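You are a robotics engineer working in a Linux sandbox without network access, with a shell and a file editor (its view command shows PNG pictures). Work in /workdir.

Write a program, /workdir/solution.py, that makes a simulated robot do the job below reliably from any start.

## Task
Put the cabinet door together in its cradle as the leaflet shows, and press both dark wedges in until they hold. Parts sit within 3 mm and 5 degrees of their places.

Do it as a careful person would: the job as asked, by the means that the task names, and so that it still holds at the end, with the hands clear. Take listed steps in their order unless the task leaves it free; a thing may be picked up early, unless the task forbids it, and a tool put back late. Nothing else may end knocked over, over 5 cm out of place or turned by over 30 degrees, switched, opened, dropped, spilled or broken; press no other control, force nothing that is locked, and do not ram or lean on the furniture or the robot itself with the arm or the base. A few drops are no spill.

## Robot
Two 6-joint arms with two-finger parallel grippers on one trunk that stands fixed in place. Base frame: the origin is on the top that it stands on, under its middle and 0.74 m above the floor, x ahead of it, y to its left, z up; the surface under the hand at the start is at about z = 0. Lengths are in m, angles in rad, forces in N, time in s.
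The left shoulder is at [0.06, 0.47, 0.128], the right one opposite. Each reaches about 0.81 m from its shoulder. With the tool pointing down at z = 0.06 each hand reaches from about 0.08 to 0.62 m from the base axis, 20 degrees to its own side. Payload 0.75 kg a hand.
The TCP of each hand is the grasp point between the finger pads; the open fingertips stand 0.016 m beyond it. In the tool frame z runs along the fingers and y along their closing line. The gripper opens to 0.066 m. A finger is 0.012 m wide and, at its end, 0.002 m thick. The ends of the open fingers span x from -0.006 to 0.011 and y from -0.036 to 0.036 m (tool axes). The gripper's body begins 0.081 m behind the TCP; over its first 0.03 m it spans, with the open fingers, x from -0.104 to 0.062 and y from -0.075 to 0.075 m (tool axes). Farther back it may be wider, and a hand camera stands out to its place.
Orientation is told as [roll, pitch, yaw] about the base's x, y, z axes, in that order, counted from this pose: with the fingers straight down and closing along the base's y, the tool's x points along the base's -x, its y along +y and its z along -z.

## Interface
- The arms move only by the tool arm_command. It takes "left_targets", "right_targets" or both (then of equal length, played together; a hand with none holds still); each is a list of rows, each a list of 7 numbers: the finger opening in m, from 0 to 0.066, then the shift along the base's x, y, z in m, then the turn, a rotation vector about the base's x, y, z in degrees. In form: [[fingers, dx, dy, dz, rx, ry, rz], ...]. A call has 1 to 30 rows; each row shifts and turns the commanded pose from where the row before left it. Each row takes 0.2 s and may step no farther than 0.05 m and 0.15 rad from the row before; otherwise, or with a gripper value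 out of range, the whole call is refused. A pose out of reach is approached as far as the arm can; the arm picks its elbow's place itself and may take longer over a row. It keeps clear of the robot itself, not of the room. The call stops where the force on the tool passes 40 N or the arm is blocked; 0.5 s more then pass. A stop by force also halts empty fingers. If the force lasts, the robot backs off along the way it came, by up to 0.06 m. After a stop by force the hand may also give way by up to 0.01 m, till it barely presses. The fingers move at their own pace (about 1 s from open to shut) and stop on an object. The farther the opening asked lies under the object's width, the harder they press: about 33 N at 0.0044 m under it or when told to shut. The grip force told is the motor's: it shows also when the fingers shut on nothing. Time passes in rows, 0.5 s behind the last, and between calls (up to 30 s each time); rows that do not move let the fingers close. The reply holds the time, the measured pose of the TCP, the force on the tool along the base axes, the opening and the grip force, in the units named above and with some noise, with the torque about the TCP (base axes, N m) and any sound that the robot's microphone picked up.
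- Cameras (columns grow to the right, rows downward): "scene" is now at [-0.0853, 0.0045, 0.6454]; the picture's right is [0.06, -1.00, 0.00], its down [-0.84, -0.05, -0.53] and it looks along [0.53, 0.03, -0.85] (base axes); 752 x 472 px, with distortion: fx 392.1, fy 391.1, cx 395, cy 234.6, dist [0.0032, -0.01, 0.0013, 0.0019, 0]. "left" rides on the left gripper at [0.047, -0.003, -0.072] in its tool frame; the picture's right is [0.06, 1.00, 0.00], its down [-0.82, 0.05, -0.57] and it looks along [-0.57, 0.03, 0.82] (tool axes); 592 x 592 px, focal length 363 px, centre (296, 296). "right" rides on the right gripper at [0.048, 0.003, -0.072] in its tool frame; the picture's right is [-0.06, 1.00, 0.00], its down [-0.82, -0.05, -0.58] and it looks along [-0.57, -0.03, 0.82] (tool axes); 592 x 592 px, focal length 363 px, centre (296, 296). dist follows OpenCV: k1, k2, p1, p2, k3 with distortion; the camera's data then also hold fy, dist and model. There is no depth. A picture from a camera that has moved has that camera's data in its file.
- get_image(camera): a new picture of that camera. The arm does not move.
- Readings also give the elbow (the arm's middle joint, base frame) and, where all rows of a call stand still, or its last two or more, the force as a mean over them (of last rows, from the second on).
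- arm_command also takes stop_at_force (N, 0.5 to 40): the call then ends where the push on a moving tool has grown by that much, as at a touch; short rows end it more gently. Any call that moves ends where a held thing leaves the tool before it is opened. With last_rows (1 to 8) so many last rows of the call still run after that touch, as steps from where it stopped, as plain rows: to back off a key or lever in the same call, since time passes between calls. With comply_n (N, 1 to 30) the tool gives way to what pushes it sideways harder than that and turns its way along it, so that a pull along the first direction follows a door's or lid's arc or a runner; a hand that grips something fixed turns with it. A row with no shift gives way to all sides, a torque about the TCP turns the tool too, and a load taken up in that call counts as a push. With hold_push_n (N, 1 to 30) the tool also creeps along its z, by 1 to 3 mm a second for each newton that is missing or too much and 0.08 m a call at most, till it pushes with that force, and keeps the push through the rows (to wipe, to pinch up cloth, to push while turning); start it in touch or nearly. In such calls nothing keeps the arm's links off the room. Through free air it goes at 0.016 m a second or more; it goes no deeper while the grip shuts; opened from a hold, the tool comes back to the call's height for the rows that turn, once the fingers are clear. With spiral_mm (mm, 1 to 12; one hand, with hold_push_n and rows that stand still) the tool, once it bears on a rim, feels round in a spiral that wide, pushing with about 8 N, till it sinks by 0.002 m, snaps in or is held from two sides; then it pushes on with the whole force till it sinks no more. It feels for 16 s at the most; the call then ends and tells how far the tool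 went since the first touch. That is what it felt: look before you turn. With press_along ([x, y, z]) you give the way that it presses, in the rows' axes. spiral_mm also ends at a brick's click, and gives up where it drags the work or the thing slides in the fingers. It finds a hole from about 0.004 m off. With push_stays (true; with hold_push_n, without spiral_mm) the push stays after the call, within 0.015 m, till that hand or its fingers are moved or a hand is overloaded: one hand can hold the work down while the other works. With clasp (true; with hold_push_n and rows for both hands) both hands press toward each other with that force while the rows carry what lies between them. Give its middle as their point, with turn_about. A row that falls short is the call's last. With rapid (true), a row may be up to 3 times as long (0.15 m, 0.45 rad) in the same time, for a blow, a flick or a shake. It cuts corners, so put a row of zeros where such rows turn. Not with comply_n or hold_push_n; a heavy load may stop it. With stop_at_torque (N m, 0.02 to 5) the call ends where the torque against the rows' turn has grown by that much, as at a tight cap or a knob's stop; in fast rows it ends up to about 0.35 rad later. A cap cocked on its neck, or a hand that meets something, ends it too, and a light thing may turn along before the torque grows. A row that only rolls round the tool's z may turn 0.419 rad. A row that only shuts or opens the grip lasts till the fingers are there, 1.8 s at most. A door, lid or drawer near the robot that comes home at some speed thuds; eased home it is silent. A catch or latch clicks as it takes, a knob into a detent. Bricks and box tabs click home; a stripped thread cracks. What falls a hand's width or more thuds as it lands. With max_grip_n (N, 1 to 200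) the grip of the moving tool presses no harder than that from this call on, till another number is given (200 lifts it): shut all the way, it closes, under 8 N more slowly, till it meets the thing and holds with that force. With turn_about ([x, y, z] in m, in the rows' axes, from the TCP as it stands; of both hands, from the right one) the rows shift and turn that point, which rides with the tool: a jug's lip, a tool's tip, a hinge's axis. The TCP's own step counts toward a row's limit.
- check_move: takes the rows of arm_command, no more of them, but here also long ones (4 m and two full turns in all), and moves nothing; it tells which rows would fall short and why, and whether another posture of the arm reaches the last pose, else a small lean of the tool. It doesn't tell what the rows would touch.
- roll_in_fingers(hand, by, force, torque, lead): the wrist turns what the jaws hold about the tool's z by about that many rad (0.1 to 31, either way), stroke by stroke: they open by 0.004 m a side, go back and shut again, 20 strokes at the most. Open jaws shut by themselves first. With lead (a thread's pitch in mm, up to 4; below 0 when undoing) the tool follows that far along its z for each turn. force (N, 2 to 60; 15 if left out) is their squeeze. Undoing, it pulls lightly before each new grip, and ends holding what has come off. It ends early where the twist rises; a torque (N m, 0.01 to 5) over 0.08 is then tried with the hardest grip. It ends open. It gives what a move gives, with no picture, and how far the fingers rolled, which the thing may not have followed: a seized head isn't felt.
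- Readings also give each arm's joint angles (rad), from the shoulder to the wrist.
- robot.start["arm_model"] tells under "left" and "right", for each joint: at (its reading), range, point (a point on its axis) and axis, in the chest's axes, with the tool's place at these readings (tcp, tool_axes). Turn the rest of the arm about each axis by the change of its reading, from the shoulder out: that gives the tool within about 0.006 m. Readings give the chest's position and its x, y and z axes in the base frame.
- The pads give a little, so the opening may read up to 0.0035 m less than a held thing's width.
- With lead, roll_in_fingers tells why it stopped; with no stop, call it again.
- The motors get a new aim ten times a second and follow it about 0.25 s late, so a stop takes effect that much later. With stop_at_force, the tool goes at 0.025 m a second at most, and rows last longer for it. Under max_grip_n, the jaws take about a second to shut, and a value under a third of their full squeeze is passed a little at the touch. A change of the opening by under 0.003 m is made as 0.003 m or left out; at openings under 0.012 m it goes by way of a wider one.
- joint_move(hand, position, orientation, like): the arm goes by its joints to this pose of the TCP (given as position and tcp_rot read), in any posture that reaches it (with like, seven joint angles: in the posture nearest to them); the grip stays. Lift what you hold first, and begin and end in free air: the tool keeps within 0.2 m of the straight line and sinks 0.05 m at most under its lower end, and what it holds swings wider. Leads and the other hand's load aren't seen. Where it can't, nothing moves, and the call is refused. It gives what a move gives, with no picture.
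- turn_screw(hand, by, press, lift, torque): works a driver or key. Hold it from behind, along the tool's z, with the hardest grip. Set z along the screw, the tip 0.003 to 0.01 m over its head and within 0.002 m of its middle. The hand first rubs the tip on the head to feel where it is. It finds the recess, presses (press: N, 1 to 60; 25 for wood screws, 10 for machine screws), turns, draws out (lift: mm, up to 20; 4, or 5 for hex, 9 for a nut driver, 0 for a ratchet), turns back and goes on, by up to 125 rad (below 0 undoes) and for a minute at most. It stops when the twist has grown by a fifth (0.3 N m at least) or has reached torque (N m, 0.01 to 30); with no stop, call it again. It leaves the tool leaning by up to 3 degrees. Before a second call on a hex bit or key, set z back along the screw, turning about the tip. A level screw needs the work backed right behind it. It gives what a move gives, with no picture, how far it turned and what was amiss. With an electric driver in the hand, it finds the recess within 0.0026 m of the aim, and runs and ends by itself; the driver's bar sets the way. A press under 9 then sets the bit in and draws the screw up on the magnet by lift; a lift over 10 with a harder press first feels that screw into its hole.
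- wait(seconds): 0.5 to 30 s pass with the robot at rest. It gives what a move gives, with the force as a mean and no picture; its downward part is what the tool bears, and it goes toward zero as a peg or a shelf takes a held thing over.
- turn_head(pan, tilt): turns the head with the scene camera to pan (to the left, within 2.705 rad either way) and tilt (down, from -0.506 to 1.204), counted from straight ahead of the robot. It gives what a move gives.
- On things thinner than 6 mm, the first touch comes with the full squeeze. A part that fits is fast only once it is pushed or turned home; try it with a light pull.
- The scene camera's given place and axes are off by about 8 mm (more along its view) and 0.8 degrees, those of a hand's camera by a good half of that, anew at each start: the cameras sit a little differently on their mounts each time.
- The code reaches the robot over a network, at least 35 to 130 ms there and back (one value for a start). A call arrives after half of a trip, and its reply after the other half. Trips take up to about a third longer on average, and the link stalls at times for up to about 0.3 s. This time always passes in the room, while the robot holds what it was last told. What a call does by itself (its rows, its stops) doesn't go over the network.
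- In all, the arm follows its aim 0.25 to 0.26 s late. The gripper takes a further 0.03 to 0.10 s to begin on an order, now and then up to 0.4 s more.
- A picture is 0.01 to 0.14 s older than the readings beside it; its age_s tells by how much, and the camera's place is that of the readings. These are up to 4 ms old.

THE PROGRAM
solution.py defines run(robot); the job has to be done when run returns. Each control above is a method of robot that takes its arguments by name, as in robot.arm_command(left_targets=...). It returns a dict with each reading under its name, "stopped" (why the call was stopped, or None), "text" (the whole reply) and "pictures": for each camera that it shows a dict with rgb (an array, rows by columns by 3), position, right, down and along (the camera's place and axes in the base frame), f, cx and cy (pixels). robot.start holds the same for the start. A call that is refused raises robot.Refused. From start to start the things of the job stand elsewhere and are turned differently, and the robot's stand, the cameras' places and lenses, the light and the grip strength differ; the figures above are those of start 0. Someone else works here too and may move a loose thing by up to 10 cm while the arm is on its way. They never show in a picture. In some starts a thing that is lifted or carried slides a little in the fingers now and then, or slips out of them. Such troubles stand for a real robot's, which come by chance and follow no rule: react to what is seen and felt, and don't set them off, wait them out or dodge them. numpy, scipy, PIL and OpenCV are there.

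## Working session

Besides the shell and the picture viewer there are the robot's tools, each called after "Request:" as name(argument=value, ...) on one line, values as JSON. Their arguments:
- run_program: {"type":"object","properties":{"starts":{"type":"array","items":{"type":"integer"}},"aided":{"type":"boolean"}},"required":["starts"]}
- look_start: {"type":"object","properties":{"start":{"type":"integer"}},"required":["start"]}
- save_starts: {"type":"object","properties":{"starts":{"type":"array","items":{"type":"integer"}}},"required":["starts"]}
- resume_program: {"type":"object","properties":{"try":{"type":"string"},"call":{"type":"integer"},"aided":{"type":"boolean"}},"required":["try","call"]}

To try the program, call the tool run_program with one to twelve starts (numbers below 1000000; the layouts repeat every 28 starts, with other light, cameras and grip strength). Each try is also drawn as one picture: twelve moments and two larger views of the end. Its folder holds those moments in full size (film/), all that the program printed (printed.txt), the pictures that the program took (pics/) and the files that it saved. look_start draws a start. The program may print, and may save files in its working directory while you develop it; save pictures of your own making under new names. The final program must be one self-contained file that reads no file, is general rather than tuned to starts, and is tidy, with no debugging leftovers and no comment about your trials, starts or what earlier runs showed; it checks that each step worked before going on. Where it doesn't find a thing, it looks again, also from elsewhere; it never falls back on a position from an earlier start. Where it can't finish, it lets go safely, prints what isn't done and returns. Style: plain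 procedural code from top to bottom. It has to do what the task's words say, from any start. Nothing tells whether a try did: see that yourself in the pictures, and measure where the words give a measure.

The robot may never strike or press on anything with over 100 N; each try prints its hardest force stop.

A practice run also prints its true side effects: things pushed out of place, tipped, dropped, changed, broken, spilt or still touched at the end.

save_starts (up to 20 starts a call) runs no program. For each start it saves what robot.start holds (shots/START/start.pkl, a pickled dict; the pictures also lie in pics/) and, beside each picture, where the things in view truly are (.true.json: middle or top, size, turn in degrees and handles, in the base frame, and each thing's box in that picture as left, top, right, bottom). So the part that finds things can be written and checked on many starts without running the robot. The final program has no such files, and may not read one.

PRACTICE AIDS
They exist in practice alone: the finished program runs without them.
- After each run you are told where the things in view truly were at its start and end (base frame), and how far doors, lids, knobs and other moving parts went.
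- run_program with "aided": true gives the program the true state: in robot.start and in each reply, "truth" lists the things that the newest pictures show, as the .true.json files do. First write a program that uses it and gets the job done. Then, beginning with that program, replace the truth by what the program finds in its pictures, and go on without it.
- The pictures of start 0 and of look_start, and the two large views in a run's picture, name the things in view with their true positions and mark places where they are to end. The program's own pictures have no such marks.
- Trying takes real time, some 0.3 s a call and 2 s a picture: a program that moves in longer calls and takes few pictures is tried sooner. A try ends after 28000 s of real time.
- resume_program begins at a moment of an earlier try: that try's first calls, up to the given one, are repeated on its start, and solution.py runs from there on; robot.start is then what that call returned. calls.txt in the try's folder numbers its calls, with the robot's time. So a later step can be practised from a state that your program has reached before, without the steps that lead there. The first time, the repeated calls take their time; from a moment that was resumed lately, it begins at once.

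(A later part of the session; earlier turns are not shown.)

```bash
cd /workdir; cat src/d_see.py src/e_plan.py
```

```text
# ---------------------------------------------------------------- pictures

def cast(bodies, eye, rays):
    """Depth, material, surface normal and body number of what each ray meets first."""
    depth = np.where(rays[:, 2] < -1e-6, -eye[2] / np.minimum(rays[:, 2], -1e-6), 9.0)
    material = np.where((depth < 5) & on_table(eye + rays * depth[:, None]), TABLE, UNKNOWN)
    normal = np.tile([0.0, 0.0, 1.0], (len(rays), 1))
    owner = np.full(len(rays), -1)
    for number, (shape, frame) in enumerate(bodies):
        start, ways = (eye - frame[:3, 3]) @ frame[:3, :3], rays @ frame[:3, :3] + 1e-12
        one, two = (shape["low"] - start) / ways, (shape["high"] - start) / ways
        near, far = np.minimum(one, two).max(1), np.maximum(one, two).min(1)
        met = np.nonzero((near <= far) & (far > 0) & (near < depth))[0]
        if not len(met):
            continue
        planes = shape["planes"]
        slope = (ways[met] @ planes[..., :3].reshape(-1, 3).T).reshape(len(met), *planes.shape[:2])
        slope[np.abs(slope) < 1e-12] = 1e-12
        cuts = -(planes[..., :3] @ start + planes[..., 3]) / slope
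        entries = np.where(slope < 0, cuts, -9)
        face, entry = entries.argmax(2), entries.max(2)
        entry[(entry > np.where(slope > 0, cuts, 9).min(2)) | (entry <= 0)] = 99
        solid = entry.argmin(1)
        rows = np.nonzero(entry.min(1) < depth[met])[0]
        met, solid = met[rows], solid[rows]
        depth[met], material[met], owner[met] = entry[rows, solid], shape["material"], number
        normal[met] = planes[solid, face[rows, solid], :3] @ frame[:3, :3].T
        for dot in shape["dots"]:
            material[met[np.linalg.norm(start + ways[met] * depth[met, None] - dot, axis=1) < 0.0038]] = WHITE
    return depth, material, normal, owner


def view_of(picture):
    """A picture without lens distortion, with its camera's told pose."""
    rgb, focus = picture["rgb"], picture["f"]
    centre = np.array([picture["cx"], picture["cy"]]) - 0.5
    if picture.get("dist") is not None:
        lens = np.array([[focus, 0, centre[0]], [0, picture.get("fy", focus), centre[1]], [0, 0, 1]])
        ideal = np.array([[focus, 0, centre[0]], [0, focus, centre[1]], [0, 0, 1]])
        maps = cv2.initUndistortRectifyMap(lens, np.array(picture["dist"], float), None, ideal,
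                                           rgb.shape[1::-1], cv2.CV_32FC1)
        rgb = cv2.remap(rgb, *maps, cv2.INTER_CUBIC, borderMode=cv2.BORDER_REPLICATE)
    u, _, v = np.linalg.svd(np.array([picture["right"], picture["down"], picture["along"]]).T)
    return {"image": cv2.GaussianBlur(rgb.astype(np.float32), (0, 0), 0.6), "focus": focus, "centre": centre,
            "size": np.array(rgb.shape[1::-1]), "pose": pose(u @ v, picture["position"]), "robot": []}


def project(view, points):
    seen = (points - view["pose"][:3, 3]) @ view["pose"][:3, :3]
    return seen[..., :2] / np.maximum(seen[..., 2:], 1e-4) * view["focus"] + view["centre"], seen[..., 2]


def rays_of(view, pixels):
    return np.c_[(pixels - view["centre"]) / view["focus"], np.ones(len(pixels))] @ view["pose"][:3, :3].T


def look_through(view, bodies, pixels):
    return cast(bodies + view["robot"], view["pose"][:3, 3], rays_of(view, pixels))


def in_frame(view, pixels, depth):
    return (depth > 0.02) & ((pixels > 3) & (pixels < view["size"] - 4)).all(-1)


def colours_at(view, pixels):
    column, row = np.clip(np.round(pixels).astype(int), 0, view["size"] - 1).T
    return view["image"][row, column]


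def table_colour(view, bodies):
    """Logarithm of the bare table's colour in this view, or None if too little of it shows."""
    pixels = np.mgrid[8:view["size"][0]:16, 8:view["size"][1]:16].reshape(2, -1).T.astype(float)
    colours = np.log(colours_at(view, pixels[look_through(view, bodies, pixels)[1] == TABLE]) + 4)
    if len(colours) < 80:
        return None
    warmth, light = colours[:, 0] - colours[:, 2], colours.mean(1)
    alike = (np.abs(warmth - warmth[:, None]) < 0.07) & (np.abs(light - light[:, None]) < 0.15)
    return np.median(colours[alike[alike.sum(1).argmax()]], 0)


# Per material: least and most warmth and redness against the table's colour, and its brightness.
LOOKS = np.array([[-9, 9, -9, 9, 0.5], [-0.3, 0.11, -9, 9, 0.62], [0.06, 0.36, -9, 9, 0.42],
                  [0.37, 9, -9, 0.145, 0.85], [0.6, 9, 0.17, 9, 0.55], [0.45, 9, 0.125, 0.23, 0.3],
                  [0.05, 0.45, -9, 9, 1.1], [0.07, 0.36, -9, 9, 1.1], [-9, 9, -9, 9, 0.15]])


def off_colour(view, colours, material):
    """How far these colours lie outside the material's range; not above zero if within it."""
    tint = np.log(colours + 4) - view["table"]
    warmth = tint[..., 0] - tint[..., 2]
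    redness = tint[..., 0] - tint[..., 1] - 0.33 * warmth
    looks = np.moveaxis(LOOKS[material], -1, 0)
    glare = np.where(colours[..., 0] > 247, 0.3, 0.0)
    return np.maximum(np.maximum(looks[0] - warmth - glare, warmth - looks[1]),
                      np.maximum(looks[2] - redness - glare, redness - looks[3]))


# ---------------------------------------------------------------- fitting edges

def edge_samples(view, bodies, numbers, gap):
    """Points about gap pixels apart on those edges of the numbered bodies that should show."""
    points = np.vstack([apply(bodies[n][1], bodies[n][0]["points"]) for n in numbers])
    ways = np.vstack([bodies[n][0]["ways"] @ bodies[n][1][:3, :3].T for n in numbers])
    pixels, depth = project(view, points)
    along = (project(view, points + 1e-4 * ways)[0] - pixels) / 1e-4
    scale = np.linalg.norm(along, axis=1)
    kept = np.nonzero(in_frame(view, pixels, depth) & (scale * depth > 0.15 * view["focus"])
                      & (np.arange(len(points)) * 0.618034 % 1 < scale * 0.002 / gap))[0]
    kept = kept[look_through(view, bodies, pixels[kept])[0] > depth[kept] - 4e-4]
    across = along[kept, ::-1] * [1, -1] / scale[kept, None]
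    far, sides, normal, _ = look_through(view, bodies, np.vstack([pixels[kept] - 1.3 * across,
                                                                  pixels[kept] + 1.3 * across]))
    far, sides, normal = far.reshape(2, -1), sides.reshape(2, -1), normal.reshape(2, -1, 3)
    light = np.log(LOOKS[sides, 4] * (0.62 + 0.38 * np.maximum(normal[..., 2], -0.5)))
    flat = ((sides[0] == sides[1]) & ((normal[0] * normal[1]).sum(1) > 0.98)
            & (np.abs(far[0] - far[1]) < 0.003 + 0.01 * depth[kept]))
    shows = ~flat & ~((sides == ROBOT) & (far < depth[kept] + 0.003)).any(0)
    step = np.where((sides != UNKNOWN).all(0), light[1] - light[0], 0)
    return {"points": points[kept][shows], "pixels": pixels[kept][shows], "depth": depth[kept][shows],
            "across": across[shows], "sides": sides[:, shows], "step": step[shows]}


def edge_slopes(view, samples, centre):
    """Pixels that each sample moves across its edge as the body is nudged about centre."""
    ray = (samples["pixels"] - view["centre"]) / view["focus"]
    pull = np.c_[samples["across"], -(samples["across"] * ray).sum(1)] * view["focus"] / samples["depth"][:, None]
    pull = pull @ view["pose"][:3, :3].T
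    return np.c_[pull, np.cross(samples["points"] - centre, pull)]


def edges_near(view, samples, reach):
    """Offsets and worths of the likeliest picture edges within reach pixels of each sample."""
    steps = np.arange(-2 * reach - 5, 2 * reach + 6) * 0.5
    line = samples["pixels"][:, None] + steps[:, None] * samples["across"][:, None]
    colours = 0
    for aside in (-1.5, 0, 1.5):
        spots = (line + aside * (samples["across"][:, ::-1] * [-1, 1])[:, None]).astype(np.float32)
        colours = colours + cv2.remap(view["image"], spots[..., 0], spots[..., 1], cv2.INTER_LINEAR,
                                      borderMode=cv2.BORDER_REPLICATE) / 3
    light = colours.mean(2)
    change = colours[:, 6:-2] - colours[:, 2:-6]
    contrast = np.sqrt((change ** 2).mean(2))
    strength = contrast / (np.maximum(light[:, :-8], light[:, 8:]) * 0.7 + 45)
    worth = strength / (strength + 0.08) * np.clip(strength / 0.04 - 0.5, 0, 1)
    for side, part in zip(samples["sides"], (np.s_[:, :-8], np.s_[:, 8:])):
        wrong = off_colour(view, colours[part], side[:, None]) - 2 / (light[part] + 3)
        worth *= np.clip(1 - wrong / 0.15, 0.05, 1)
    shaded = (samples["sides"][0] == samples["sides"][1]) | (samples["sides"] == WHITE).any(0)
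    reverse = (np.abs(samples["step"]) > 0.25)[:, None] & (change.mean(2) * samples["step"][:, None] < 0)
    worth *= np.where(reverse, np.where(shaded, 0.3, 0.7)[:, None], 1)
    before, here, after = contrast[:, :-2], contrast[:, 1:-1], contrast[:, 2:]
    worth = worth[:, 1:-1] * ((here >= before) & (here > after))
    offsets = steps[5:-5] + 0.25 * np.clip((before - after) / np.minimum(before - 2 * here + after, -1e-6), -1, 1)
    best = np.argsort(-worth, axis=1)[:, :3 + reach // 10]
    return np.take_along_axis(offsets, best, 1), np.take_along_axis(worth, best, 1)


def best_change(slopes, offsets, worth, root, reach, rng):
    """Anneals toward the change, among those that root allows, that puts most samples on edges."""
    moves = (slopes @ root).astype(np.float32)
    steps = np.arange(-2 * reach, 2 * reach + 1, dtype=np.float32) * 0.5
    gaps = (steps[None, None] - offsets.T[..., None].astype(np.float32)) ** 2
    rows = np.arange(len(moves)) * len(steps)
    tries = np.vstack([np.zeros(6), rng.normal(size=(1500, 6)) * rng.uniform(0.5, 1.3, (1500, 1))])
    stiffness = moves.T @ moves / len(moves)
    width = max(np.sqrt(np.trace(stiffness)) / 3, 1.0)
    while True:
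        table = (np.exp(gaps * np.float32(-0.5 / width ** 2)) * worth.T[..., None]).max(0).ravel()
        scatter = np.linalg.cholesky(np.linalg.inv(stiffness / (0.6 * width) ** 2 + 4 * np.eye(6)))
        for _ in range(2):
            cells = np.clip((tries.astype(np.float32) @ moves.T * 2 + 2 * reach + 0.5).astype(int), 0, 4 * reach)
            best = tries[np.argsort(0.002 * (tries ** 2).sum(1) - table[cells + rows].mean(1))[:40]]
            tries = np.vstack([best, np.repeat(best, 12, 0)
                               + rng.normal(size=(480, 6)) @ scatter.T * rng.uniform(0.2, 1, (480, 1))])
        if width <= 1:
            return root @ best[0]
        width = max(width * 0.65, 1.0)


def align(gather, start, doubt, rng):
    """Fits a pose to picture edges. gather(pose, gap) lists (view, samples, slopes) for that pose.

    Gives the pose, the weight of what was seen, and the share of the outline that was found.
    """
    frame, root, prior = start, np.linalg.cholesky(doubt), np.linalg.inv(doubt)
    unseen = {"pose": start, "weight": np.zeros((6, 6)), "support": 0.0, "worth": 0.0, "count": 0}
    for share, width in ((1, 0), (0.35, 0), (0, 2.5), (0, 1.4), (0, 1)):
        seen = [item for item in gather(frame, 8 if share else 3) if len(item[2])]
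        if sum(len(item[2]) for item in seen) < 8:
            return unseen
        slopes = np.vstack([item[2] for item in seen])
        blur = np.sqrt(((slopes @ root * share) ** 2).sum(1).mean())
        if share and blur < 1.2:
            continue
        reach = int(min(90, 3 * blur + 5))
        offsets, worth = map(np.vstack, zip(*(edges_near(view, samples, reach) for view, samples, _ in seen)))
        if share:
            frame = nudged(frame, best_change(slopes, offsets, worth, root * share, reach, rng))
            continue
        nearest = (worth * np.exp(-0.5 * (offsets / width) ** 2)).argmax(1)[:, None]
        offsets, worth = np.take_along_axis(offsets, nearest, 1)[:, 0], np.take_along_axis(worth, nearest, 1)[:, 0]
        change = np.zeros(6)
        for _ in range(4):
            trust = worth / (1 + ((offsets - slopes @ change) / (0.5 * width)) ** 2) ** 2
            weight = slopes.T @ (slopes * trust[:, None])
            change = np.linalg.solve(weight + prior, slopes.T @ (trust * offsets) - prior @ difference(frame, start))
        frame = nudged(frame, change)
    worth = worth * (np.abs(offsets - slopes @ change) < 1.2)
    sides = np.hstack([item[1]["sides"] for item in seen])
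    outline = (sides[0] != sides[1]) & (sides != UNKNOWN).all(0)
    return {"pose": frame, "weight": weight, "worth": float(worth.mean()), "count": int(outline.sum()),
            "support": float((worth[outline] > 0.2).sum() / (outline.sum() + 3))}


def fit_camera(view, fixed, others, start, doubt, rng):
    """Fits the view's pose to the fixed bodies."""
    def gather(frame, gap):
        moved = {**view, "pose": frame}
        samples = edge_samples(moved, fixed + others, range(len(fixed)), gap)
        return [(moved, samples, -edge_slopes(moved, samples, frame[:3, 3]))]
    return align(gather, start, doubt, rng)


def fit_body(views, shape, others, start, doubt, rng):
    """Fits one body's pose to several views."""
    def gather(frame, gap):
        each = [edge_samples(view, [(shape, frame)] + others, [0], gap) for view in views]
        return [(view, samples, edge_slopes(view, samples, frame[:3, 3])) for view, samples in zip(views, each)]
    return align(gather, start, doubt, rng)


def sharpness(view, body, others):
    """The weight with which this view would fix the body's pose, going by the edges that should show."""
    samples = edge_samples(view, [body] + others, [0], 3)
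    slopes, sides = edge_slopes(view, samples, body[1][:3, 3]), samples["sides"]
    worth = np.where(sides[0] == sides[1], np.clip(np.abs(samples["step"]), 0.03, 0.4), 0.7)
    return slopes.T @ (slopes * np.where((sides == UNKNOWN).any(0), 0.15, worth)[:, None])


def showing(view, points, others):
    """Which of the points lie in the picture and are not hidden."""
    pixels, depth = project(view, points)
    shown = in_frame(view, pixels, depth)
    shown[shown] = look_through(view, others, pixels[shown])[0] > depth[shown] - 0.002
    return shown


def clearest(views, body, others, count):
    """The views that show the body best, from directions that differ."""
    ways = np.array([view["pose"][:3, 3] - body[1][:3, 3] for view in views])
    far = np.linalg.norm(ways, axis=1)
    points = apply(body[1], body[0]["skin"][:40])
    worth = np.array([showing(view, points, others).mean() for view in views]) ** 2 / far ** 0.5
    ways = ways / far[:, None]
    chosen = []
    while len(chosen) < count and worth.max() > 0:
        chosen.append(views[worth.argmax()])
        worth = worth * np.minimum(np.linalg.norm(ways - ways[worth.argmax()], axis=1) / 0.6, 1)
    return chosen


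# ---------------------------------------------------------------- finding loose things

def silhouette(view, bodies):
    mask = np.zeros(view["size"][::-1], np.uint8)
    for shape, frame in bodies:
        for solid in shape["solids"]:
            pixels, depth = project(view, apply(frame, solid))
            if depth.max() > 0.01 and depth.min() > -0.01:
                corners = cv2.convexHull(np.clip(pixels, -20000, 20000).round().astype(np.int32))
                cv2.fillConvexPoly(mask, corners, 1)
< truncated lines 272-307 >
...5 * len(ballots))


def likely_poses(views, shape, known, upright, count, rng):
    """Different poses in which the shape fills the unexplained patches of its colour."""
    maps = [evidence(view, shape["material"], known) for view in views]
    seeds = []
    for view, found in zip(views, maps):
        pixels = np.argwhere(found == 1)[:, ::-1]
        rays = rays_of(view, pixels[rng.permutation(len(pixels))[:2000]])
        rays = rays[rays[:, 2] < -0.1]
        heights = rng.uniform(0.003, 0.03, len(rays)) * rng.choice([1, 1, 1, 3, 8], len(rays))
        seeds.append(view["pose"][:3, 3] + rays * ((heights - view["pose"][2, 3]) / rays[:, 2])[:, None])
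    seeds = np.vstack(seeds).astype(np.float32)
    seeds = seeds[on_table(seeds)]
    seeds = seeds[agreement(votes(views, maps, seeds)) > 0.5]
    if not len(seeds):
        return []
    size = shape["high"] - shape["low"]
    corners = np.vstack(shape["solids"])
    rests = [np.eye(3)] if upright else [rotation((0, np.pi / 2, 0)), rotation((np.pi / 2, 0, 0)), np.eye(3)]
    rests = np.array([rest for rest in rests if upright or np.abs(rest[2] @ size) < 0.15])
    total = 4000
    leans = (rng.random((total, 1)) < 0.4) & (not upright)
    axes = (Rotation.from_rotvec(rng.normal(size=(total, 3)) * [0.2, 0.2, 0] * leans).as_matrix()
            @ about(2, rng.uniform(-1, 1, total) * (1.2 if upright else np.pi)) @ rests[rng.integers(len(rests), size=total)])
    places = seeds[rng.integers(len(seeds), size=total)] - np.einsum(
        "nij,nj->ni", axes, shape["skin"][rng.integers(len(shape["skin"]), size=total)] * 0.6)
    places[:, 2] *= (rng.random(total) < 0.4) & (not upright)
    family = np.arange(total)
    rounds = 16
    for step, keep, samples in zip(np.geomspace(1, 0.08, rounds), np.geomspace(100, 16, rounds).astype(int),
                                   np.geomspace(30, 120, rounds).astype(int)):
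        places[:, 2] = np.maximum(places[:, 2], -(axes[:, 2] @ corners.T).min(1))
        points = np.vstack([shape["skin"][:samples], shape["halo"][:samples]])
        ballots = votes(views, maps, (points @ np.swapaxes(axes, 1, 2) + places[:, None]).astype(np.float32))
        score = agreement(ballots[..., :samples]).mean(1) + 0.4 * (ballots[..., samples:].min(0) < 0).mean(1)
        score -= ~on_table(places)
        order = np.argsort(-score)
        chosen = []
        for index in order[np.sort(np.unique(family[order], return_index=True)[1])]:
            alike = np.abs(np.einsum("nij,ij->nj", axes[chosen], axes[index])).min(1, initial=1) > 0.96
            if not (alike & (np.linalg.norm(places[chosen] - places[index], axis=1) < 0.1 * size.max())).any():
                chosen.append(index)
            if len(chosen) == keep:
                break
        best = [(pose(axes[index], places[index]), score[index]) for index in chosen[:count]]
        family = np.repeat(np.arange(len(chosen)), 20)
        axes, places = axes[chosen][family], places[chosen][family]
        change = rng.normal(size=(len(family), 6)) * step * (rng.random((len(family), 6)) < 0.45)
        change[::20] = 0
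        slide = np.einsum("nij,nj->ni", axes, change[:, :3] * (0.15 * size + 0.008))
        spin = np.einsum("nij,nj->ni", axes, change[:, 3:] * 0.03 / (np.sqrt(size @ size - size ** 2) + 0.04))
        level = (rng.random(len(family)) < 0.4) | upright
        slide[level, 2] = spin[level, :2] = 0
        axes, places = Rotation.from_rotvec(spin).as_matrix() @ axes, places + slide
    return best


def own_spread(frame, place, angle):
    """Like spread_of, with the doubts given along the frame's own axes."""
    axes = np.kron(np.eye(2), frame[:3, :3])
    return axes @ spread_of(place, angle) @ axes.T


def find(views, shape, known, rng, upright=False):
    """The best fit of the shape to the things in these views that are not yet known, or None."""
    size = shape["high"] - shape["low"]
    lever = np.sqrt(size @ size - size ** 2)
    best = None
    for frame, score in likely_poses(views, shape, known, upright, 6, rng):
        chosen = clearest(views, (shape, frame), known, 4)
        if score < 0.2 or (best and score < best["score"] - 0.15) or not chosen:
            break
        for share in (1, 0.5):
            doubt = own_spread(frame, share * (0.004 + 0.03 * size), share * 0.012 / (lever + 0.02))
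            found = fit_body(chosen, shape, known, frame, doubt, rng)
            frame = found["pose"]
        found.update(score=score, merit=found["support"] + found["worth"] + score)
        if not best or found["merit"] > best["merit"]:
            best = found
    return best


# ---------------------------------------------------------------- room to move

# Balls that cover the arm, as x, y, z and radius in millimetres in each link's frame.
FINGER_BALLS = np.array([
    (3, 1, 15, 1.5), (7, 1, 15, 1.5), (0, 2.5, 8, 2.5), (9, 2.5, 8, 2.5), (-2, 4, 0, 3.7), (10, 4, 0, 3.7),
    (-5, 6, -10, 5.5), (12, 6, -10, 5.5), (-9, 8.5, -22, 7.5), (14, 8.5, -22, 7.5), (-13, 11, -35, 10),
    (16, 11, -35, 10), (-14, 14, -50, 13), (15, 14, -50, 13), (-10, 15, -66, 13), (10, 15, -66, 13)]) / 1000
PALM_BALLS = np.array(
    [(x, y, -88, 16) for x in (-10, 10) for y in (-64, -42, -20, 0, 20, 42, 64)]
    + [(51, 0, -82, 15), (32, 0, -85, 9), (-8, 0, -118, 32), (-60, 0, -125, 24), (-85, 2, -120, 30),
       (-108, 2, -112, 28)]) / 1000
LINK_BALLS = {1: np.array([(0, 0, z, 28) for z in (120, 165, 210, 255)] + [(20, 0, 300, 45)]) / 1000,
              2: np.array([(0, 0, z, r) for z, r in ((0, 52), (50, 50), (95, 40), (135, 28), (170, 28),
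                                                     (205, 38), (245, 38))]) / 1000,
              4: np.array([(0, 0, 0, 42), (0, 0, 40, 32)]) / 1000}
LEVERS = np.array([0.6, 0.6, 0.5, 0.25, 0.3, 0.15])
PARKED = np.array([0.0, -0.6, 1.6, 0.0, 1.9, 0.0])
ROOM = 0.022


def hand_balls(opening):
    finger = FINGER_BALLS + [0, opening / 2, 0, 0]
    return np.vstack([finger, finger * [1, -1, 1, 1], PALM_BALLS])


def gaps_to(bodies, centres, radii):
    """For each row of balls, their least distance from the bodies; at most about ROOM."""
    points, sizes = centres.reshape(-1, 3), np.broadcast_to(radii, centres.shape[:-1]).ravel()
    gaps = np.full(len(points), ROOM + 0.01)
    for shape, frame in bodies:
        local = (points - frame[:3, 3]) @ frame[:3, :3]
        near = np.nonzero(np.maximum(shape["low"] - local, local - shape["high"]).max(1) - sizes < gaps)[0]
        if len(near):
            local = local[near]
            outside = np.maximum(shape["boxes"][:, 0] - local[:, None], local[:, None] - shape["boxes"][:, 1])
            to_box = np.linalg.norm(np.maximum(outside, 0), axis=2) + np.minimum(outside.max(2), 0)
            planes = shape["planes"]
            to_planes = (np.tensordot(local, planes[..., :3], (1, 2)) + planes[..., 3]).max(2)
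            gaps[near] = np.minimum(gaps[near], np.maximum(to_box, to_planes).min(1) - sizes[near])
    return gaps.reshape(centres.shape[:-1]).min(-1)


def placed_balls(axes, origin, balls):
    return balls[:, :3] @ np.swapaxes(axes, -1, -2) + origin[..., None, :]


def room_for(arm, joints, bodies, opening, load=None, floor=0.0):
    """The least clearance of the arm and its load, from the bodies and from itself, in each posture."""
    axes, origins = links(arm["hand"], np.reshape(joints, (-1, 6)), arm["errors"])
    own = hand_balls(opening) if load is None else np.vstack([hand_balls(opening), load])
    hand = placed_balls(axes[5], origins[5], own)
    limbs = np.concatenate([placed_balls(axes[k], origins[k], balls) for k, balls in LINK_BALLS.items()], 1)
    sizes = np.vstack(list(LINK_BALLS.values()))[:, 3]
    outer, outer_sizes = np.concatenate([hand, limbs[:, 5:]], 1), np.r_[own[:, 3], sizes[5:]]
    trunk = POLE + [(SHAPES["head"], pose())]
    inner = np.linalg.norm(hand[:, :, None] - limbs[:, None, :-2], axis=3) - own[:, 3, None] - sizes[:-2]
    return np.min([gaps_to(bodies + trunk, outer, outer_sizes), gaps_to(bodies, limbs[:, :5], sizes[:5]),
                   gaps_to([base_of(arm)], outer, outer_sizes + 0.012),
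                   (outer[..., 2] - outer_sizes).min(1) - floor, inner.min((1, 2)) + 0.015], 0)


def load_balls(shape, grip):
    points = apply(grip, np.vstack([shape["skin"][:70], shape["points"][::len(shape["points"]) // 40 + 1]]))
    return np.c_[points, np.full(len(points), 0.002)]


def route(start, goal, room, spare, rng):
    """Postures that lead from start to goal with room to spare, or None. room(postures) tells the clearance."""
    ends = np.array([start, goal])
    at_ends = np.minimum(room(ends), spare) - 0.002

    def passable(one, two):
        path = np.linspace(one, two, 2 + int(np.abs(two - one) @ LEVERS / 0.025))
        need = np.minimum((at_ends + 3.6 * spare * np.abs(path[:, None] - ends) @ LEVERS).min(1), spare)
        return all((room(path[part]) >= need[part]).all() for part in (np.s_[2::5], np.s_[:]) if len(path[part]))

    trees, path = [[(start, None)], [(goal, None)]], [start, goal] if passable(start, goal) else None
    for attempt in range(900):
        if path:
            break
        grown, other = trees[attempt % 2], trees[1 - attempt % 2]
        aim = rng.uniform(np.maximum(ends.min(0) - 0.9, LOWEST), np.minimum(ends.max(0) + 0.9, HIGHEST))
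        if attempt % 6 < 2:
            aim = grown[rng.integers(len(grown))][0] - rng.uniform(0, 0.4, 6) * [0, 1, 1, 0, 0, 0]
        parent = min(grown, key=lambda node: length((node[0] - aim) * LEVERS))
        stride = min(1.0, rng.uniform(0.04, 0.3) / (length((aim - parent[0]) * LEVERS) + 1e-9))
        node = (np.clip(parent[0] + stride * (aim - parent[0]), LOWEST, HIGHEST), parent)
        if not passable(parent[0], node[0]):
            continue
        grown.append(node)
        twin = min(other, key=lambda near: length((near[0] - node[0]) * LEVERS))
        if passable(node[0], twin[0]):
            path = []
            for branch in (twin, node) if attempt % 2 else (node, twin):
                path.reverse()
                while branch:
                    path.append(branch[0])
                    branch = branch[1]
    if not path:
        return None
    short, at = [], 0
    while at < len(path) - 1:
        at = next(k for k in range(len(path) - 1, at, -1) if k == at + 1 or passable(path[at], path[k]))
        short.append(path[at])
    return short


def strain(joints):
    """A cost for postures near a stretched or folded elbow, a straight wrist or a joint's end."""
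    return (4 * np.maximum(np.abs(joints[..., 2] - 1.6) - 0.85, 0) + 4 * np.maximum(0.45 - np.abs(joints[..., 4]), 0)
            + 2 * np.maximum(0.25 - np.minimum(joints - LOWEST, HIGHEST - joints), 0).sum(-1)
            + 0.05 * np.abs(joints[..., 3]))


def reachable(arm, tools):
    """For chains of tool poses (chains, poses, 4, 4): which of them the arm can follow, its joints, their strain."""
    joints = postures(arm["hand"], tools, arm["errors"])
    smooth = (np.abs(np.diff(joints, axis=2)) < 0.9).all((2, 3)) & np.isfinite(joints).all((2, 3))
    smooth &= ((np.abs(joints[..., 4]) > 0.15) & (joints[..., 2] > 0.5)).all(2)
    way, chain = np.nonzero(smooth)
    return chain, joints[way, chain], strain(joints[way, chain]).max(1, initial=0)


# ---------------------------------------------------------------- grasps

PINCH = np.array([0.003, 0.0, 0.008])       # the middle of the pads, in the tool's frame
FINGERTIP = np.array([0.005, 0.0, 0.017])
BACK_OFF = 0.045

# Per kind: the axis that the fingers close along, the width there, and the places to pinch, in millimetres.
PINCHES = {
    "rail": [(0, 20, [(0, y, z) for y in (-12, 0, 12) for z in range(-48, 49, 16)]),
             (1, 45, [(x, 0, z) for x in (-4, 0, 4) for z in range(-48, 49, 16)]),
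             (1, 27, [(x, 0, z) for x in (-1.5, 1.5) for z in (-76, 76)])],
    "panel": [(0, 16, [(0, y, z) for y in (-20, -10, 0, 10, 20) for z in range(-28, 29, 14)])],
    "upper stile": [(0, 20, [(0, y, z) for y in (-24, -12, 0, 12, 24) for z in (-12, 0, 8, 14, 18)]),
                    (2, 45, [(x, y, 0) for x in (-3, 0, 3) for y in (-24, 0, 24)])],
    "wedge": [(0, 7.4, [(0, y, z) for y in (-6, -3, 0, 3, 6) for z in (-14, 0, 8, 14, 17, 19)]),
              (1, 9.5, [(x, 0, z) for x in (-6.5, 0, 6.5) for z in (-12, 2, 14)])],
}
OFF_CENTRE = {"rail": 6, "panel": 15, "upper stile": 30, "wedge": 6}        # cost for each metre
HALF_TURNS = [pose(), turn(z=np.pi), turn(y=np.pi), turn(x=np.pi)]
SYMMETRIES = {"rail": HALF_TURNS, "middle rail": HALF_TURNS, "end rail": HALF_TURNS[::2], "panel": HALF_TURNS,
              "upper stile": HALF_TURNS[:2], "wedge": HALF_TURNS[:2]}


def make_grasps(kind):
    """Tool poses in the part's frame that hold it, with their widths and a cost for an unsure hold."""
    tools, widths, costs = [], [], []
    shape = SHAPES[kind]
    for axis, width, pinches in PINCHES[kind]:
        closing, first = np.eye(3)[axis], np.eye(3)[(axis + 1) % 3]
        for pinch in np.array(pinches) / 1000:
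            for angle in np.radians(np.arange(0, 360, 7.5 if kind == "wedge" else 15)):
                along = rotation(closing * angle) @ first
                shallow = max(0.0, 0.008 - np.delete(shape["high"] - np.abs(pinch), axis).min())
                for line in (closing, -closing):
                    axes = np.array([np.cross(line, along), line, along]).T
                    tools.append(pose(axes, pinch - axes @ PINCH))
                    widths.append(width / 1000)
                    costs.append(length(pinch[:2] if kind == "upper stile" else pinch)
                                 * OFF_CENTRE[kind] + 100 * shallow + (width == 27))
    tools, widths, costs = np.array(tools), np.array(widths), np.array(costs)
    clear = np.zeros(len(tools), bool)
    for width in np.unique(widths):
        balls, these = hand_balls(width + 0.01), tools[widths == width]
        clear[widths == width] = gaps_to([(shape, pose())], placed_balls(these[:, :3, :3], these[:, :3, 3], balls),
                                         balls[:, 3]) > 0.0032
    return tools[clear], widths[clear], costs[clear]


GRASPS = {kind: make_grasps(kind) for kind in PINCHES}
GRASPS["end rail"] = GRASPS["middle rail"] = GRASPS["rail"]


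def hands_apart(tools, width, tool, other_width):
    """Clearance between hands at these poses and one more hand, as the first come in and shut and it lets go."""
    gaps = []
    for back, slack, other_back, other_slack in ((BACK_OFF, 0.016, 0, 0), (0.02, 0.016, 0, 0), (0, 0.016, 0, 0),
                                                 (0, 0, 0, 0), (0, 0, 0, 0.012), (0, 0, 0.02, 0.012)):
        moved, balls = tools @ shift(z=-back), hand_balls(min(OPEN, width + slack))
        gaps.append(gaps_to(hand_bodies(tool @ shift(z=-other_back), other_width + other_slack),
                            placed_balls(moved[:, :3, :3], moved[:, :3, 3], balls), balls[:, 3]))
    return np.min(gaps, 0)
```

```bash
cd /workdir; cat src/f_move.py
```

```text
# ---------------------------------------------------------------- moving

# A joint starts to move only once its aim leads it by this much, beyond what its load asks for.
FRICTION = np.array([0.0048, 0.0105, 0.0075, 0.003, 0.0025, 0.005])
JERK = np.array([0.001, 0.0015, 0.003, 0.002, 0.002, 0.003])        # how far from its goal it then stops
GIVE = np.array([0.0035, 0.0035, 0.0028, 0.018, 0.012, 0.03])       # radians for each N m


def bodies_of(job, *without):
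    """Shapes and poses of the things, but for the named ones."""
    return [(SHAPES[thing["kind"]], thing["pose"]) for name, thing in job["things"].items()
            if name not in without and thing["state"] != "lost"]


def tool_of(arm):
    return tool_pose(arm["hand"], arm["joints"], arm["errors"])


def holder_of(job, name):
    return next((arm for arm in job["arms"].values() if arm["held"] == name), None)


def call(job, control, **arguments):
    """Calls the robot and keeps its readings. Raises RuntimeError on a stop or if a held part is gone."""
    reply = getattr(job["robot"], control)(**arguments)
    job["snaps"] += "snap" in str(reply.get("heard"))
    for hand, arm in job["arms"].items():
        read_arm(arm, reply)
        if reply["stopped"] and (arguments.get("hand") == hand or hand + "_targets" in arguments):
            arm["aim"] = arm["joints"].copy()
    for arm in job["arms"].values():
        if arm["held"]:
            thing = job["things"][arm["held"]]
            thing["pose"] = tool_of(arm) @ arm["grip"]
            if arm["width"] < 0.003:
                arm["held"] = None
                thing.update(state="lost", tumbled=True)
                raise RuntimeError(f"the {thing['kind']} slipped out of the hand")
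    if reply["stopped"]:
        raise RuntimeError(f"a move was stopped: {reply['stopped']}")
    return reply


def read_arm(arm, reply):
    """Keeps the joint readings, made finer by the reading of the tool's place."""
    hand = arm["hand"]
    joints = np.delete(reply[hand + "_joint angles"], 2)
    axes, origins = links(hand, joints, NO_ERRORS)
    slopes = joint_slopes(hand, axes, origins, origins[5])[:3]
    miss = reply[hand + "_position"] - origins[5]
    arm["joints"] = joints + slopes.T @ np.linalg.solve(slopes @ slopes.T + 0.01 * np.eye(3), miss)
    arm["width"] = reply[hand + "_width"]
    arm["force"] = np.array(reply[hand + "_contact_force"])


def send(job, arm, aims):
    """Leads the arm through these joint aims, a row for each."""
    for first in range(0, len(aims), 30):
        rows = []
        for aim in aims[first:first + 30]:
            step = difference(tool_pose(arm["hand"], aim, NO_ERRORS), tool_pose(arm["hand"], arm["aim"], NO_ERRORS))
            parts = 1 + int(max(length(step[:3]) / 0.045, length(step[3:]) / 0.14))
            rows += [[arm["opening"], *(step[:3] / parts).tolist(), *np.degrees(step[3:] / parts).tolist()]] * parts
            arm["aim"] = aim
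        for start in range(0, len(rows), 30):
            call(job, "arm_command", **{arm["hand"] + "_targets": rows[start:start + 30]})


def set_fingers(job, arm, opening):
    opening = float(np.clip(opening, 0, OPEN))
    if opening != arm["opening"]:
        arm["opening"] = opening
        send(job, arm, [arm["aim"]])


def sag(arm, joints):
    """The lead that the joints need to bear the arm's own weight."""
    axes, origins = links(arm["hand"], joints, NO_ERRORS)
    lifts = joint_slopes(arm["hand"], axes, origins, origins[5] - 0.1 * axes[5][:, 2])[2]
    return lifts * [0, 0.038, 0.028, 0.085, 0.07, 0]


def swing(job, arm, goal, splits=0):
    """One straight move in joint space; in halves or by rows if the robot refuses it."""
    start, aim = arm["joints"], goal + sag(arm, goal)
    tool = tool_pose(arm["hand"], aim, NO_ERRORS)
    axes = tool[:3, :3] @ TOOL_DOWN
    angles = np.arctan2([axes[2, 1], -axes[2, 0], axes[1, 0]], [axes[2, 2], length(axes[:2, 0]), axes[0, 0]])
    try:
        before, arm["aim"] = arm["aim"], aim
        call(job, "joint_move", hand=arm["hand"], position=tool[:3, 3].tolist(), orientation=angles.tolist(),
             like=np.insert(aim, 2, 0).tolist())
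    except job["robot"].Refused:
        arm["aim"] = before
        if splits < 2:
            swing(job, arm, (start + goal) / 2, splits + 1)
            return swing(job, arm, goal, splits + 1)
        send(job, arm, np.linspace(before, aim, 2 + int(np.abs(aim - before).max() / 0.06))[1:])
    if np.abs(difference(tool, tool_pose(arm["hand"], arm["joints"], NO_ERRORS))).max() > 0.1:
        raise RuntimeError(f"the {arm['hand']} arm did not get to its posture")
    seen = aim - arm["joints"] - FRICTION * np.sign(goal - start) - sag(arm, goal)
    arm["lead"] = sag(arm, goal) + np.clip(0.4 * seen, -0.004, 0.004) * (np.abs(goal - start) > 0.04)


def obstacles_for(job, arm, *without):
    return bodies_of(job, arm["held"], *without) + arm_bodies(job["arms"][OTHER[arm["hand"]]])


def load_of(job, arm):
    return load_balls(SHAPES[job["things"][arm["held"]]["kind"]], arm["grip"]) if arm["held"] else None


def way_out(arm, joints, room):
    """Postures that begin with these and take the hand straight back or up, out of a tight place."""
    tool = tool_pose(arm["hand"], joints, arm["errors"])
    best, most = joints[None], room(joints)[0]
    least = most - 0.002
    for way in (np.array([0, 0, 1]), -tool[:3, 2]):
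        tools = np.array([shift(*way * 0.01 * k) @ tool for k in range(13)])
        path = postures(arm["hand"], tools, arm["errors"])[int(joints[4] < 0)]
        for count in range(2, len(path) + 1):
            if most > ROOM or not (np.abs(path[count - 1] - path[count - 2]) < 0.25).all():
                break
            here = room(path[count - 1])[0]
            if here < least:
                break
            if here > most + 0.002:
                best, most = path[:count], here
    return best


def travel(job, arm, goal):
    """Takes the arm and what it holds to a posture, round everything that is known."""
    if np.abs(goal - arm["joints"]).max() < 0.04:
        return
    bodies, load = obstacles_for(job, arm), load_of(job, arm)

    def room(joints):
        return room_for(arm, joints, bodies, arm["width"], load, job["floor"])

    leaving, coming = way_out(arm, arm["joints"], room), way_out(arm, goal, room)[::-1]
    path = (route(leaving[-1], coming[0], room, ROOM, job["rng"])
            or route(leaving[-1], coming[0], room, 0.6 * ROOM, job["rng"]))
    if path is None:
        raise RuntimeError(f"no free way for the {arm['hand']} arm")
    lead_along(job, arm, leaving[1:])
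    for corner in path:
        for stage in np.linspace(arm["joints"], corner, 2 + int(np.abs(corner - arm["joints"]) @ LEVERS / 1.1))[1:]:
            swing(job, arm, stage)
    if np.abs(arm["joints"] - coming[0]).max() > 0.15:
        raise RuntimeError(f"the {arm['hand']} arm did not get to its posture")
    lead_along(job, arm, coming[1:], free=True)


def park(job, arm):
    travel(job, arm, PARKED)


def lead_along(job, arm, path, free=False):
    """Leads the joints through these postures, making up for their friction and sag. In free air it learns the sag."""
    if not len(path):
        return
    before = arm["joints"]
    lead = np.clip(arm["aim"] - before, arm["lead"] - FRICTION - 0.005, arm["lead"] + FRICTION + 0.005)
    aims = []
    for joints, step in zip(path, np.diff(np.vstack([before, path]), axis=0)):
        way = np.sign(step) * (np.abs(step) * min(len(path), 3) > 0.001)
        wanted = arm["lead"] + FRICTION * way
        lead = np.where(way * (wanted - lead) > 0, wanted, lead)
        aims.append(joints + lead)
    send(job, arm, aims)
    arm["lead"] = arm["lead"] + sag(arm, path[-1]) - sag(arm, before)
    if free and np.abs(path[-1] - arm["joints"]).max() < 0.012:
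        seen = arm["aim"] - arm["joints"] - FRICTION * way
        arm["lead"] = arm["lead"] + 0.35 * (seen - arm["lead"]) * (way * (arm["joints"] - before) > 0.003)


def follow(job, arm, tools, free=False):
    """Leads the tool through these poses, which lie close to one another."""
    path = postures(arm["hand"], np.array(tools), arm["errors"])[int(arm["joints"][4] < 0)]
    if not (np.abs(np.diff(np.vstack([arm["joints"], path]), axis=0)) < 0.4).all():
        raise RuntimeError(f"the {arm['hand']} arm can't follow a straight line here")
    lead_along(job, arm, path, free)


def steer(job, arm, goal, free=False):
    """Leads the tool along a straight line."""
    start = tool_of(arm)
    change = difference(goal, start)
    count = 1 + int(max(length(change[:3]), 0.2 * length(change[3:])) / 0.01)
    follow(job, arm, [nudged(start, change * k / count) for k in range(1, count + 1)], free)


def edge_toward(job, arm, goal, points, weights, free):
    """A short move with only those joints whose help outweighs their jerk. Gives False if there are none.

    The weights tell how much a miss of the tool's given points counts, along the base's axes.
    """
    tool = tool_of(arm)
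    axes, origins = links(arm["hand"], arm["joints"], arm["errors"])
    scale = np.array(weights) / np.sqrt(len(points))
    slopes = [joint_slopes(arm["hand"], axes, origins, point) for point in apply(tool, points)]
    slopes = np.vstack([scale[:, None] * slope[:3] for slope in slopes] + [0.06 * slopes[0][3:]])
    miss = np.r_[(scale * (apply(goal, points) - apply(tool, points))).ravel(), 0.06 * difference(goal, tool)[3:]]
    best, least = None, miss @ miss
    for chosen in (np.arange(1, 64)[:, None] >> np.arange(6) & 1):
        used = slopes * chosen
        step = np.linalg.solve(used.T @ used + 1e-5 * np.eye(6), used.T @ miss)
        left = ((miss - used @ step) ** 2).sum() + ((used * JERK) ** 2).sum()
        if left < least:
            best, least = step, left
    if best is not None:
        lead_along(job, arm, arm["joints"] + np.outer([0.5, 1], best), free)
    return best is not None


def settle(job, arm, goal, points=(PINCH,), weights=(1, 1, 1), tries=5):
    """Brings the tool's given points as near to their goal as the joints allow. Gives the miss that is left."""
    if length(difference(goal, tool_of(arm)) * [1, 1, 1, 0.2, 0.2, 0.2]) > 0.008:
        steer(job, arm, goal, free=True)
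    for _ in range(tries):
        if not edge_toward(job, arm, goal, points, weights, True):
            break
    return np.linalg.norm((apply(goal, points) - apply(tool_of(arm), points)) * weights, axis=1).max()


def press(job, arm, touch, force):
    """Lets the fingertips bear down with this force, straight above or below where this tool pose has them."""
    rise = (apply(tool_of(arm), FINGERTIP) - apply(touch, FINGERTIP))[2]
    joints = postures(arm["hand"], shift(z=rise) @ touch, arm["errors"])[int(arm["joints"][4] < 0)]
    if not (np.abs(joints - arm["joints"]) < 0.1).all():
        raise RuntimeError(f"the {arm['hand']} hand has slid off")
    axes, origins = links(arm["hand"], joints, arm["errors"])
    torques = -force * joint_slopes(arm["hand"], axes, origins, apply(shift(z=rise) @ touch, FINGERTIP))[2]
    aim = joints + arm["lead"] + GIVE * torques + FRICTION * np.clip(torques / 0.5, -1, 1) * 0.8
    send(job, arm, np.linspace(arm["aim"], aim, 2 + int(np.abs(aim - arm["aim"]).max() / 0.015))[1:])


# ---------------------------------------------------------------- looking

def snap(job, camera):
    """A picture whose camera pose is fitted to the cradle and racks; this also calibrates the camera or arm."""
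    view = view_of(job["robot"].get_image(camera=camera)["pictures"][camera])
    view.update(camera=camera, robot=POLE + [body for arm in job["arms"].values() for body in arm_bodies(arm)])
    arm = job["arms"].get(camera)
    jitter = spread_of(0.0004, 0.0012)
    if arm:
        view["pose"], slope = camera_model(arm, arm["joints"])
        doubt, wide = slope @ arm["doubt"] @ slope.T + 2 * jitter, spread_of(0.008, 0.04)
    else:
        view["pose"], doubt = job["scene"] or (view["pose"], spread_of(0.008, 0.015))
        wide = spread_of(0.008, 0.015)
    colour = table_colour(view, bodies_of(job))
    if colour is not None and len(job["table"][camera]) < 7:
        job["table"][camera].append(colour)
    usual = np.median(job["table"][camera] or job["table"]["scene"], 0)
    view["table"] = usual if colour is None else usual - usual.mean() + colour.mean()
    fixed = [(SHAPES[thing["kind"]], thing["pose"]) for thing in job["things"].values() if thing["state"] == "fixed"]
    if not fixed:
        return view
    others = bodies_of(job, *JIG)
    found = fit_camera(view, fixed, others, view["pose"], doubt, job["rng"])
    for _ in range(3):
        if found["support"] < 0.55 and found["count"] > 60 and (not arm or len(arm["sightings"]) < 6):
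            again = fit_camera(view, fixed, others, view["pose"], wide, job["rng"])
            found = again if again["support"] > found["support"] else found
    if found["support"] >= 0.55 and found["count"] > 30:
        view.update(pose=found["pose"], fitted=True)
        if not arm:
            job["scene"] = view["pose"], 2 * jitter
        elif found["count"] > 60:
            trust = np.linalg.inv(np.linalg.inv(found["weight"] / 4 + np.eye(6)) + jitter)
            arm["sightings"].append((arm["joints"], view["pose"], trust))
            calibrate(arm)
    return view


def pictures(job, *cameras):
    call(job, "wait", seconds=0.5)
    return [snap(job, camera) for camera in cameras]


def singly(job, *cameras):
    """Pictures as groups of one, to be fitted one after another."""
    return [[view] for view in pictures(job, *cameras)]


def viewpoint(job, arm, points, distance, liking, without=(), keep_off=()):
    """The posture from which the hand's camera best shows the points; liking(view, joints) adds to the choice."""
    rng, middle = job["rng"], points.mean(0)
    count = 1500
    rise, heading = rng.uniform(0.15, 1.45, count), rng.uniform(-np.pi, np.pi, count)
    axes = about(2, heading) @ about(1, np.pi / 2 + rise) @ about(2, rng.uniform(-np.pi, np.pi, count))
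    cameras = np.tile(np.eye(4), (count, 1, 1))
    cameras[:, :3, 3] = middle - axes[..., 2] * rng.uniform(*distance, (count, 1))
    cameras[:, :3, :3] = axes @ about(0, -rng.uniform(0.0, 0.4, count))
    _, joints, cost = reachable(arm, (cameras @ inverse(arm["mount"]))[:, None])
    joints = joints[:, 0]
    cost = 0.2 * cost + 0.08 * np.abs(joints - arm["joints"]) @ LEVERS
    kept = np.nonzero(cost < np.quantile(np.r_[cost, 9], 0.7))[0][:300]
    if len(kept):
        bodies = obstacles_for(job, arm) + list(keep_off)
        kept = kept[room_for(arm, joints[kept], bodies, arm["width"], None, job["floor"]) > ROOM + 0.005][:100]
    best, most = None, -np.inf
    for index in kept:
        view = {**arm["lens"], "pose": camera_model(arm, joints[index])[0],
                "robot": POLE + arm_bodies(arm, joints[index])[:2] + arm_bodies(job["arms"][OTHER[arm["hand"]]])}
        shown = showing(view, points, bodies_of(job, *without)).mean()
        worth = shown + liking(view, joints[index]) - cost[index] if shown > 0.2 else -np.inf
        if worth > most:
            best, most = joints[index], worth
    return best


def look_at(job, arm, points, distance, liking, without=(), keep_off=()):
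    """Takes the free hand to a good viewpoint and gives its picture in a list, or an empty list."""
    set_fingers(job, arm, OPEN)
    joints = viewpoint(job, arm, points, distance, liking, without, keep_off)
    if joints is None:
        return []
    travel(job, arm, joints)
    return pictures(job, arm["hand"])


def skin_of(thing):
    return apply(thing["pose"], SHAPES[thing["kind"]]["skin"][:40])


def refit(job, name, groups, doubt):
    """Fits a thing to one group of views after another, about where it should be; the last counts most.

    Gives 1, and keeps the new pose, if some group bears it out; else -1 if one speaks against it; else 0.
    """
    thing = job["things"][name]
    shape, others = SHAPES[thing["kind"]], bodies_of(job, name)
    verdict = 0
    for views in filter(None, groups):
        best = None
        for scale in (1, 3, 3, 6, 10):
            found = fit_body(views, shape, others, thing["pose"], doubt * scale ** 2, job["rng"])
            if scale > 1:
                found = fit_body(views, shape, others, found["pose"], doubt, job["rng"])
                found["support"] -= 5 / (found["count"] + 5)        # a wide search matches a few edges by chance
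            if not best or found["support"] + found["worth"] > best["support"] + best["worth"] + 0.02 * scale:
                best = found
            if best["count"] < 8 or (scale > 1 and best["support"] > 0.7):
                break
        if best["support"] > 0.5:
            thing["pose"], verdict = best["pose"], 1
            doubt = np.linalg.inv(np.linalg.inv(doubt) + best["weight"] / 4) + spread_of(0.0012, 0.006)
        elif not verdict and best["support"] < 0.33 and best["count"] > 25:
            verdict = -1
    arm = holder_of(job, name)
    if arm:
        arm["grip"] = inverse(tool_of(arm)) @ thing["pose"]
    return verdict


def measure_held(job, arm, *groups):
    """Finds how the part lies in the hand. It can slide between the pads and turn about their line.

    Of a wedge, the fingers hide too much from the hand's own camera.
    """
    tool, thing, grip = tool_of(arm), job["things"][arm["held"]], arm["grip"]
    groups = [[view for view in views if (view["camera"], thing["kind"]) != (arm["hand"], "wedge")] for views in groups]
    for angle in (0, 0.5, -0.5, 1, -1, 1.5, -1.5):
        thing["pose"] = tool @ shift(*PINCH) @ turn(y=angle) @ shift(*-PINCH) @ grip
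        carry = carried_to(apply(tool, PINCH), thing["pose"][:3, 3])
        doubt = carry @ own_spread(tool, np.array([0.003, 0.0015, 0.003]), np.array([0.015, 0.04, 0.015])) @ carry.T
        if refit(job, arm["held"], groups, doubt) >= (1 if angle else 0):
            return
    arm["grip"], thing["pose"] = grip, tool @ grip
    raise RuntimeError(f"the {thing['kind']} can't be made out in the hand")
```

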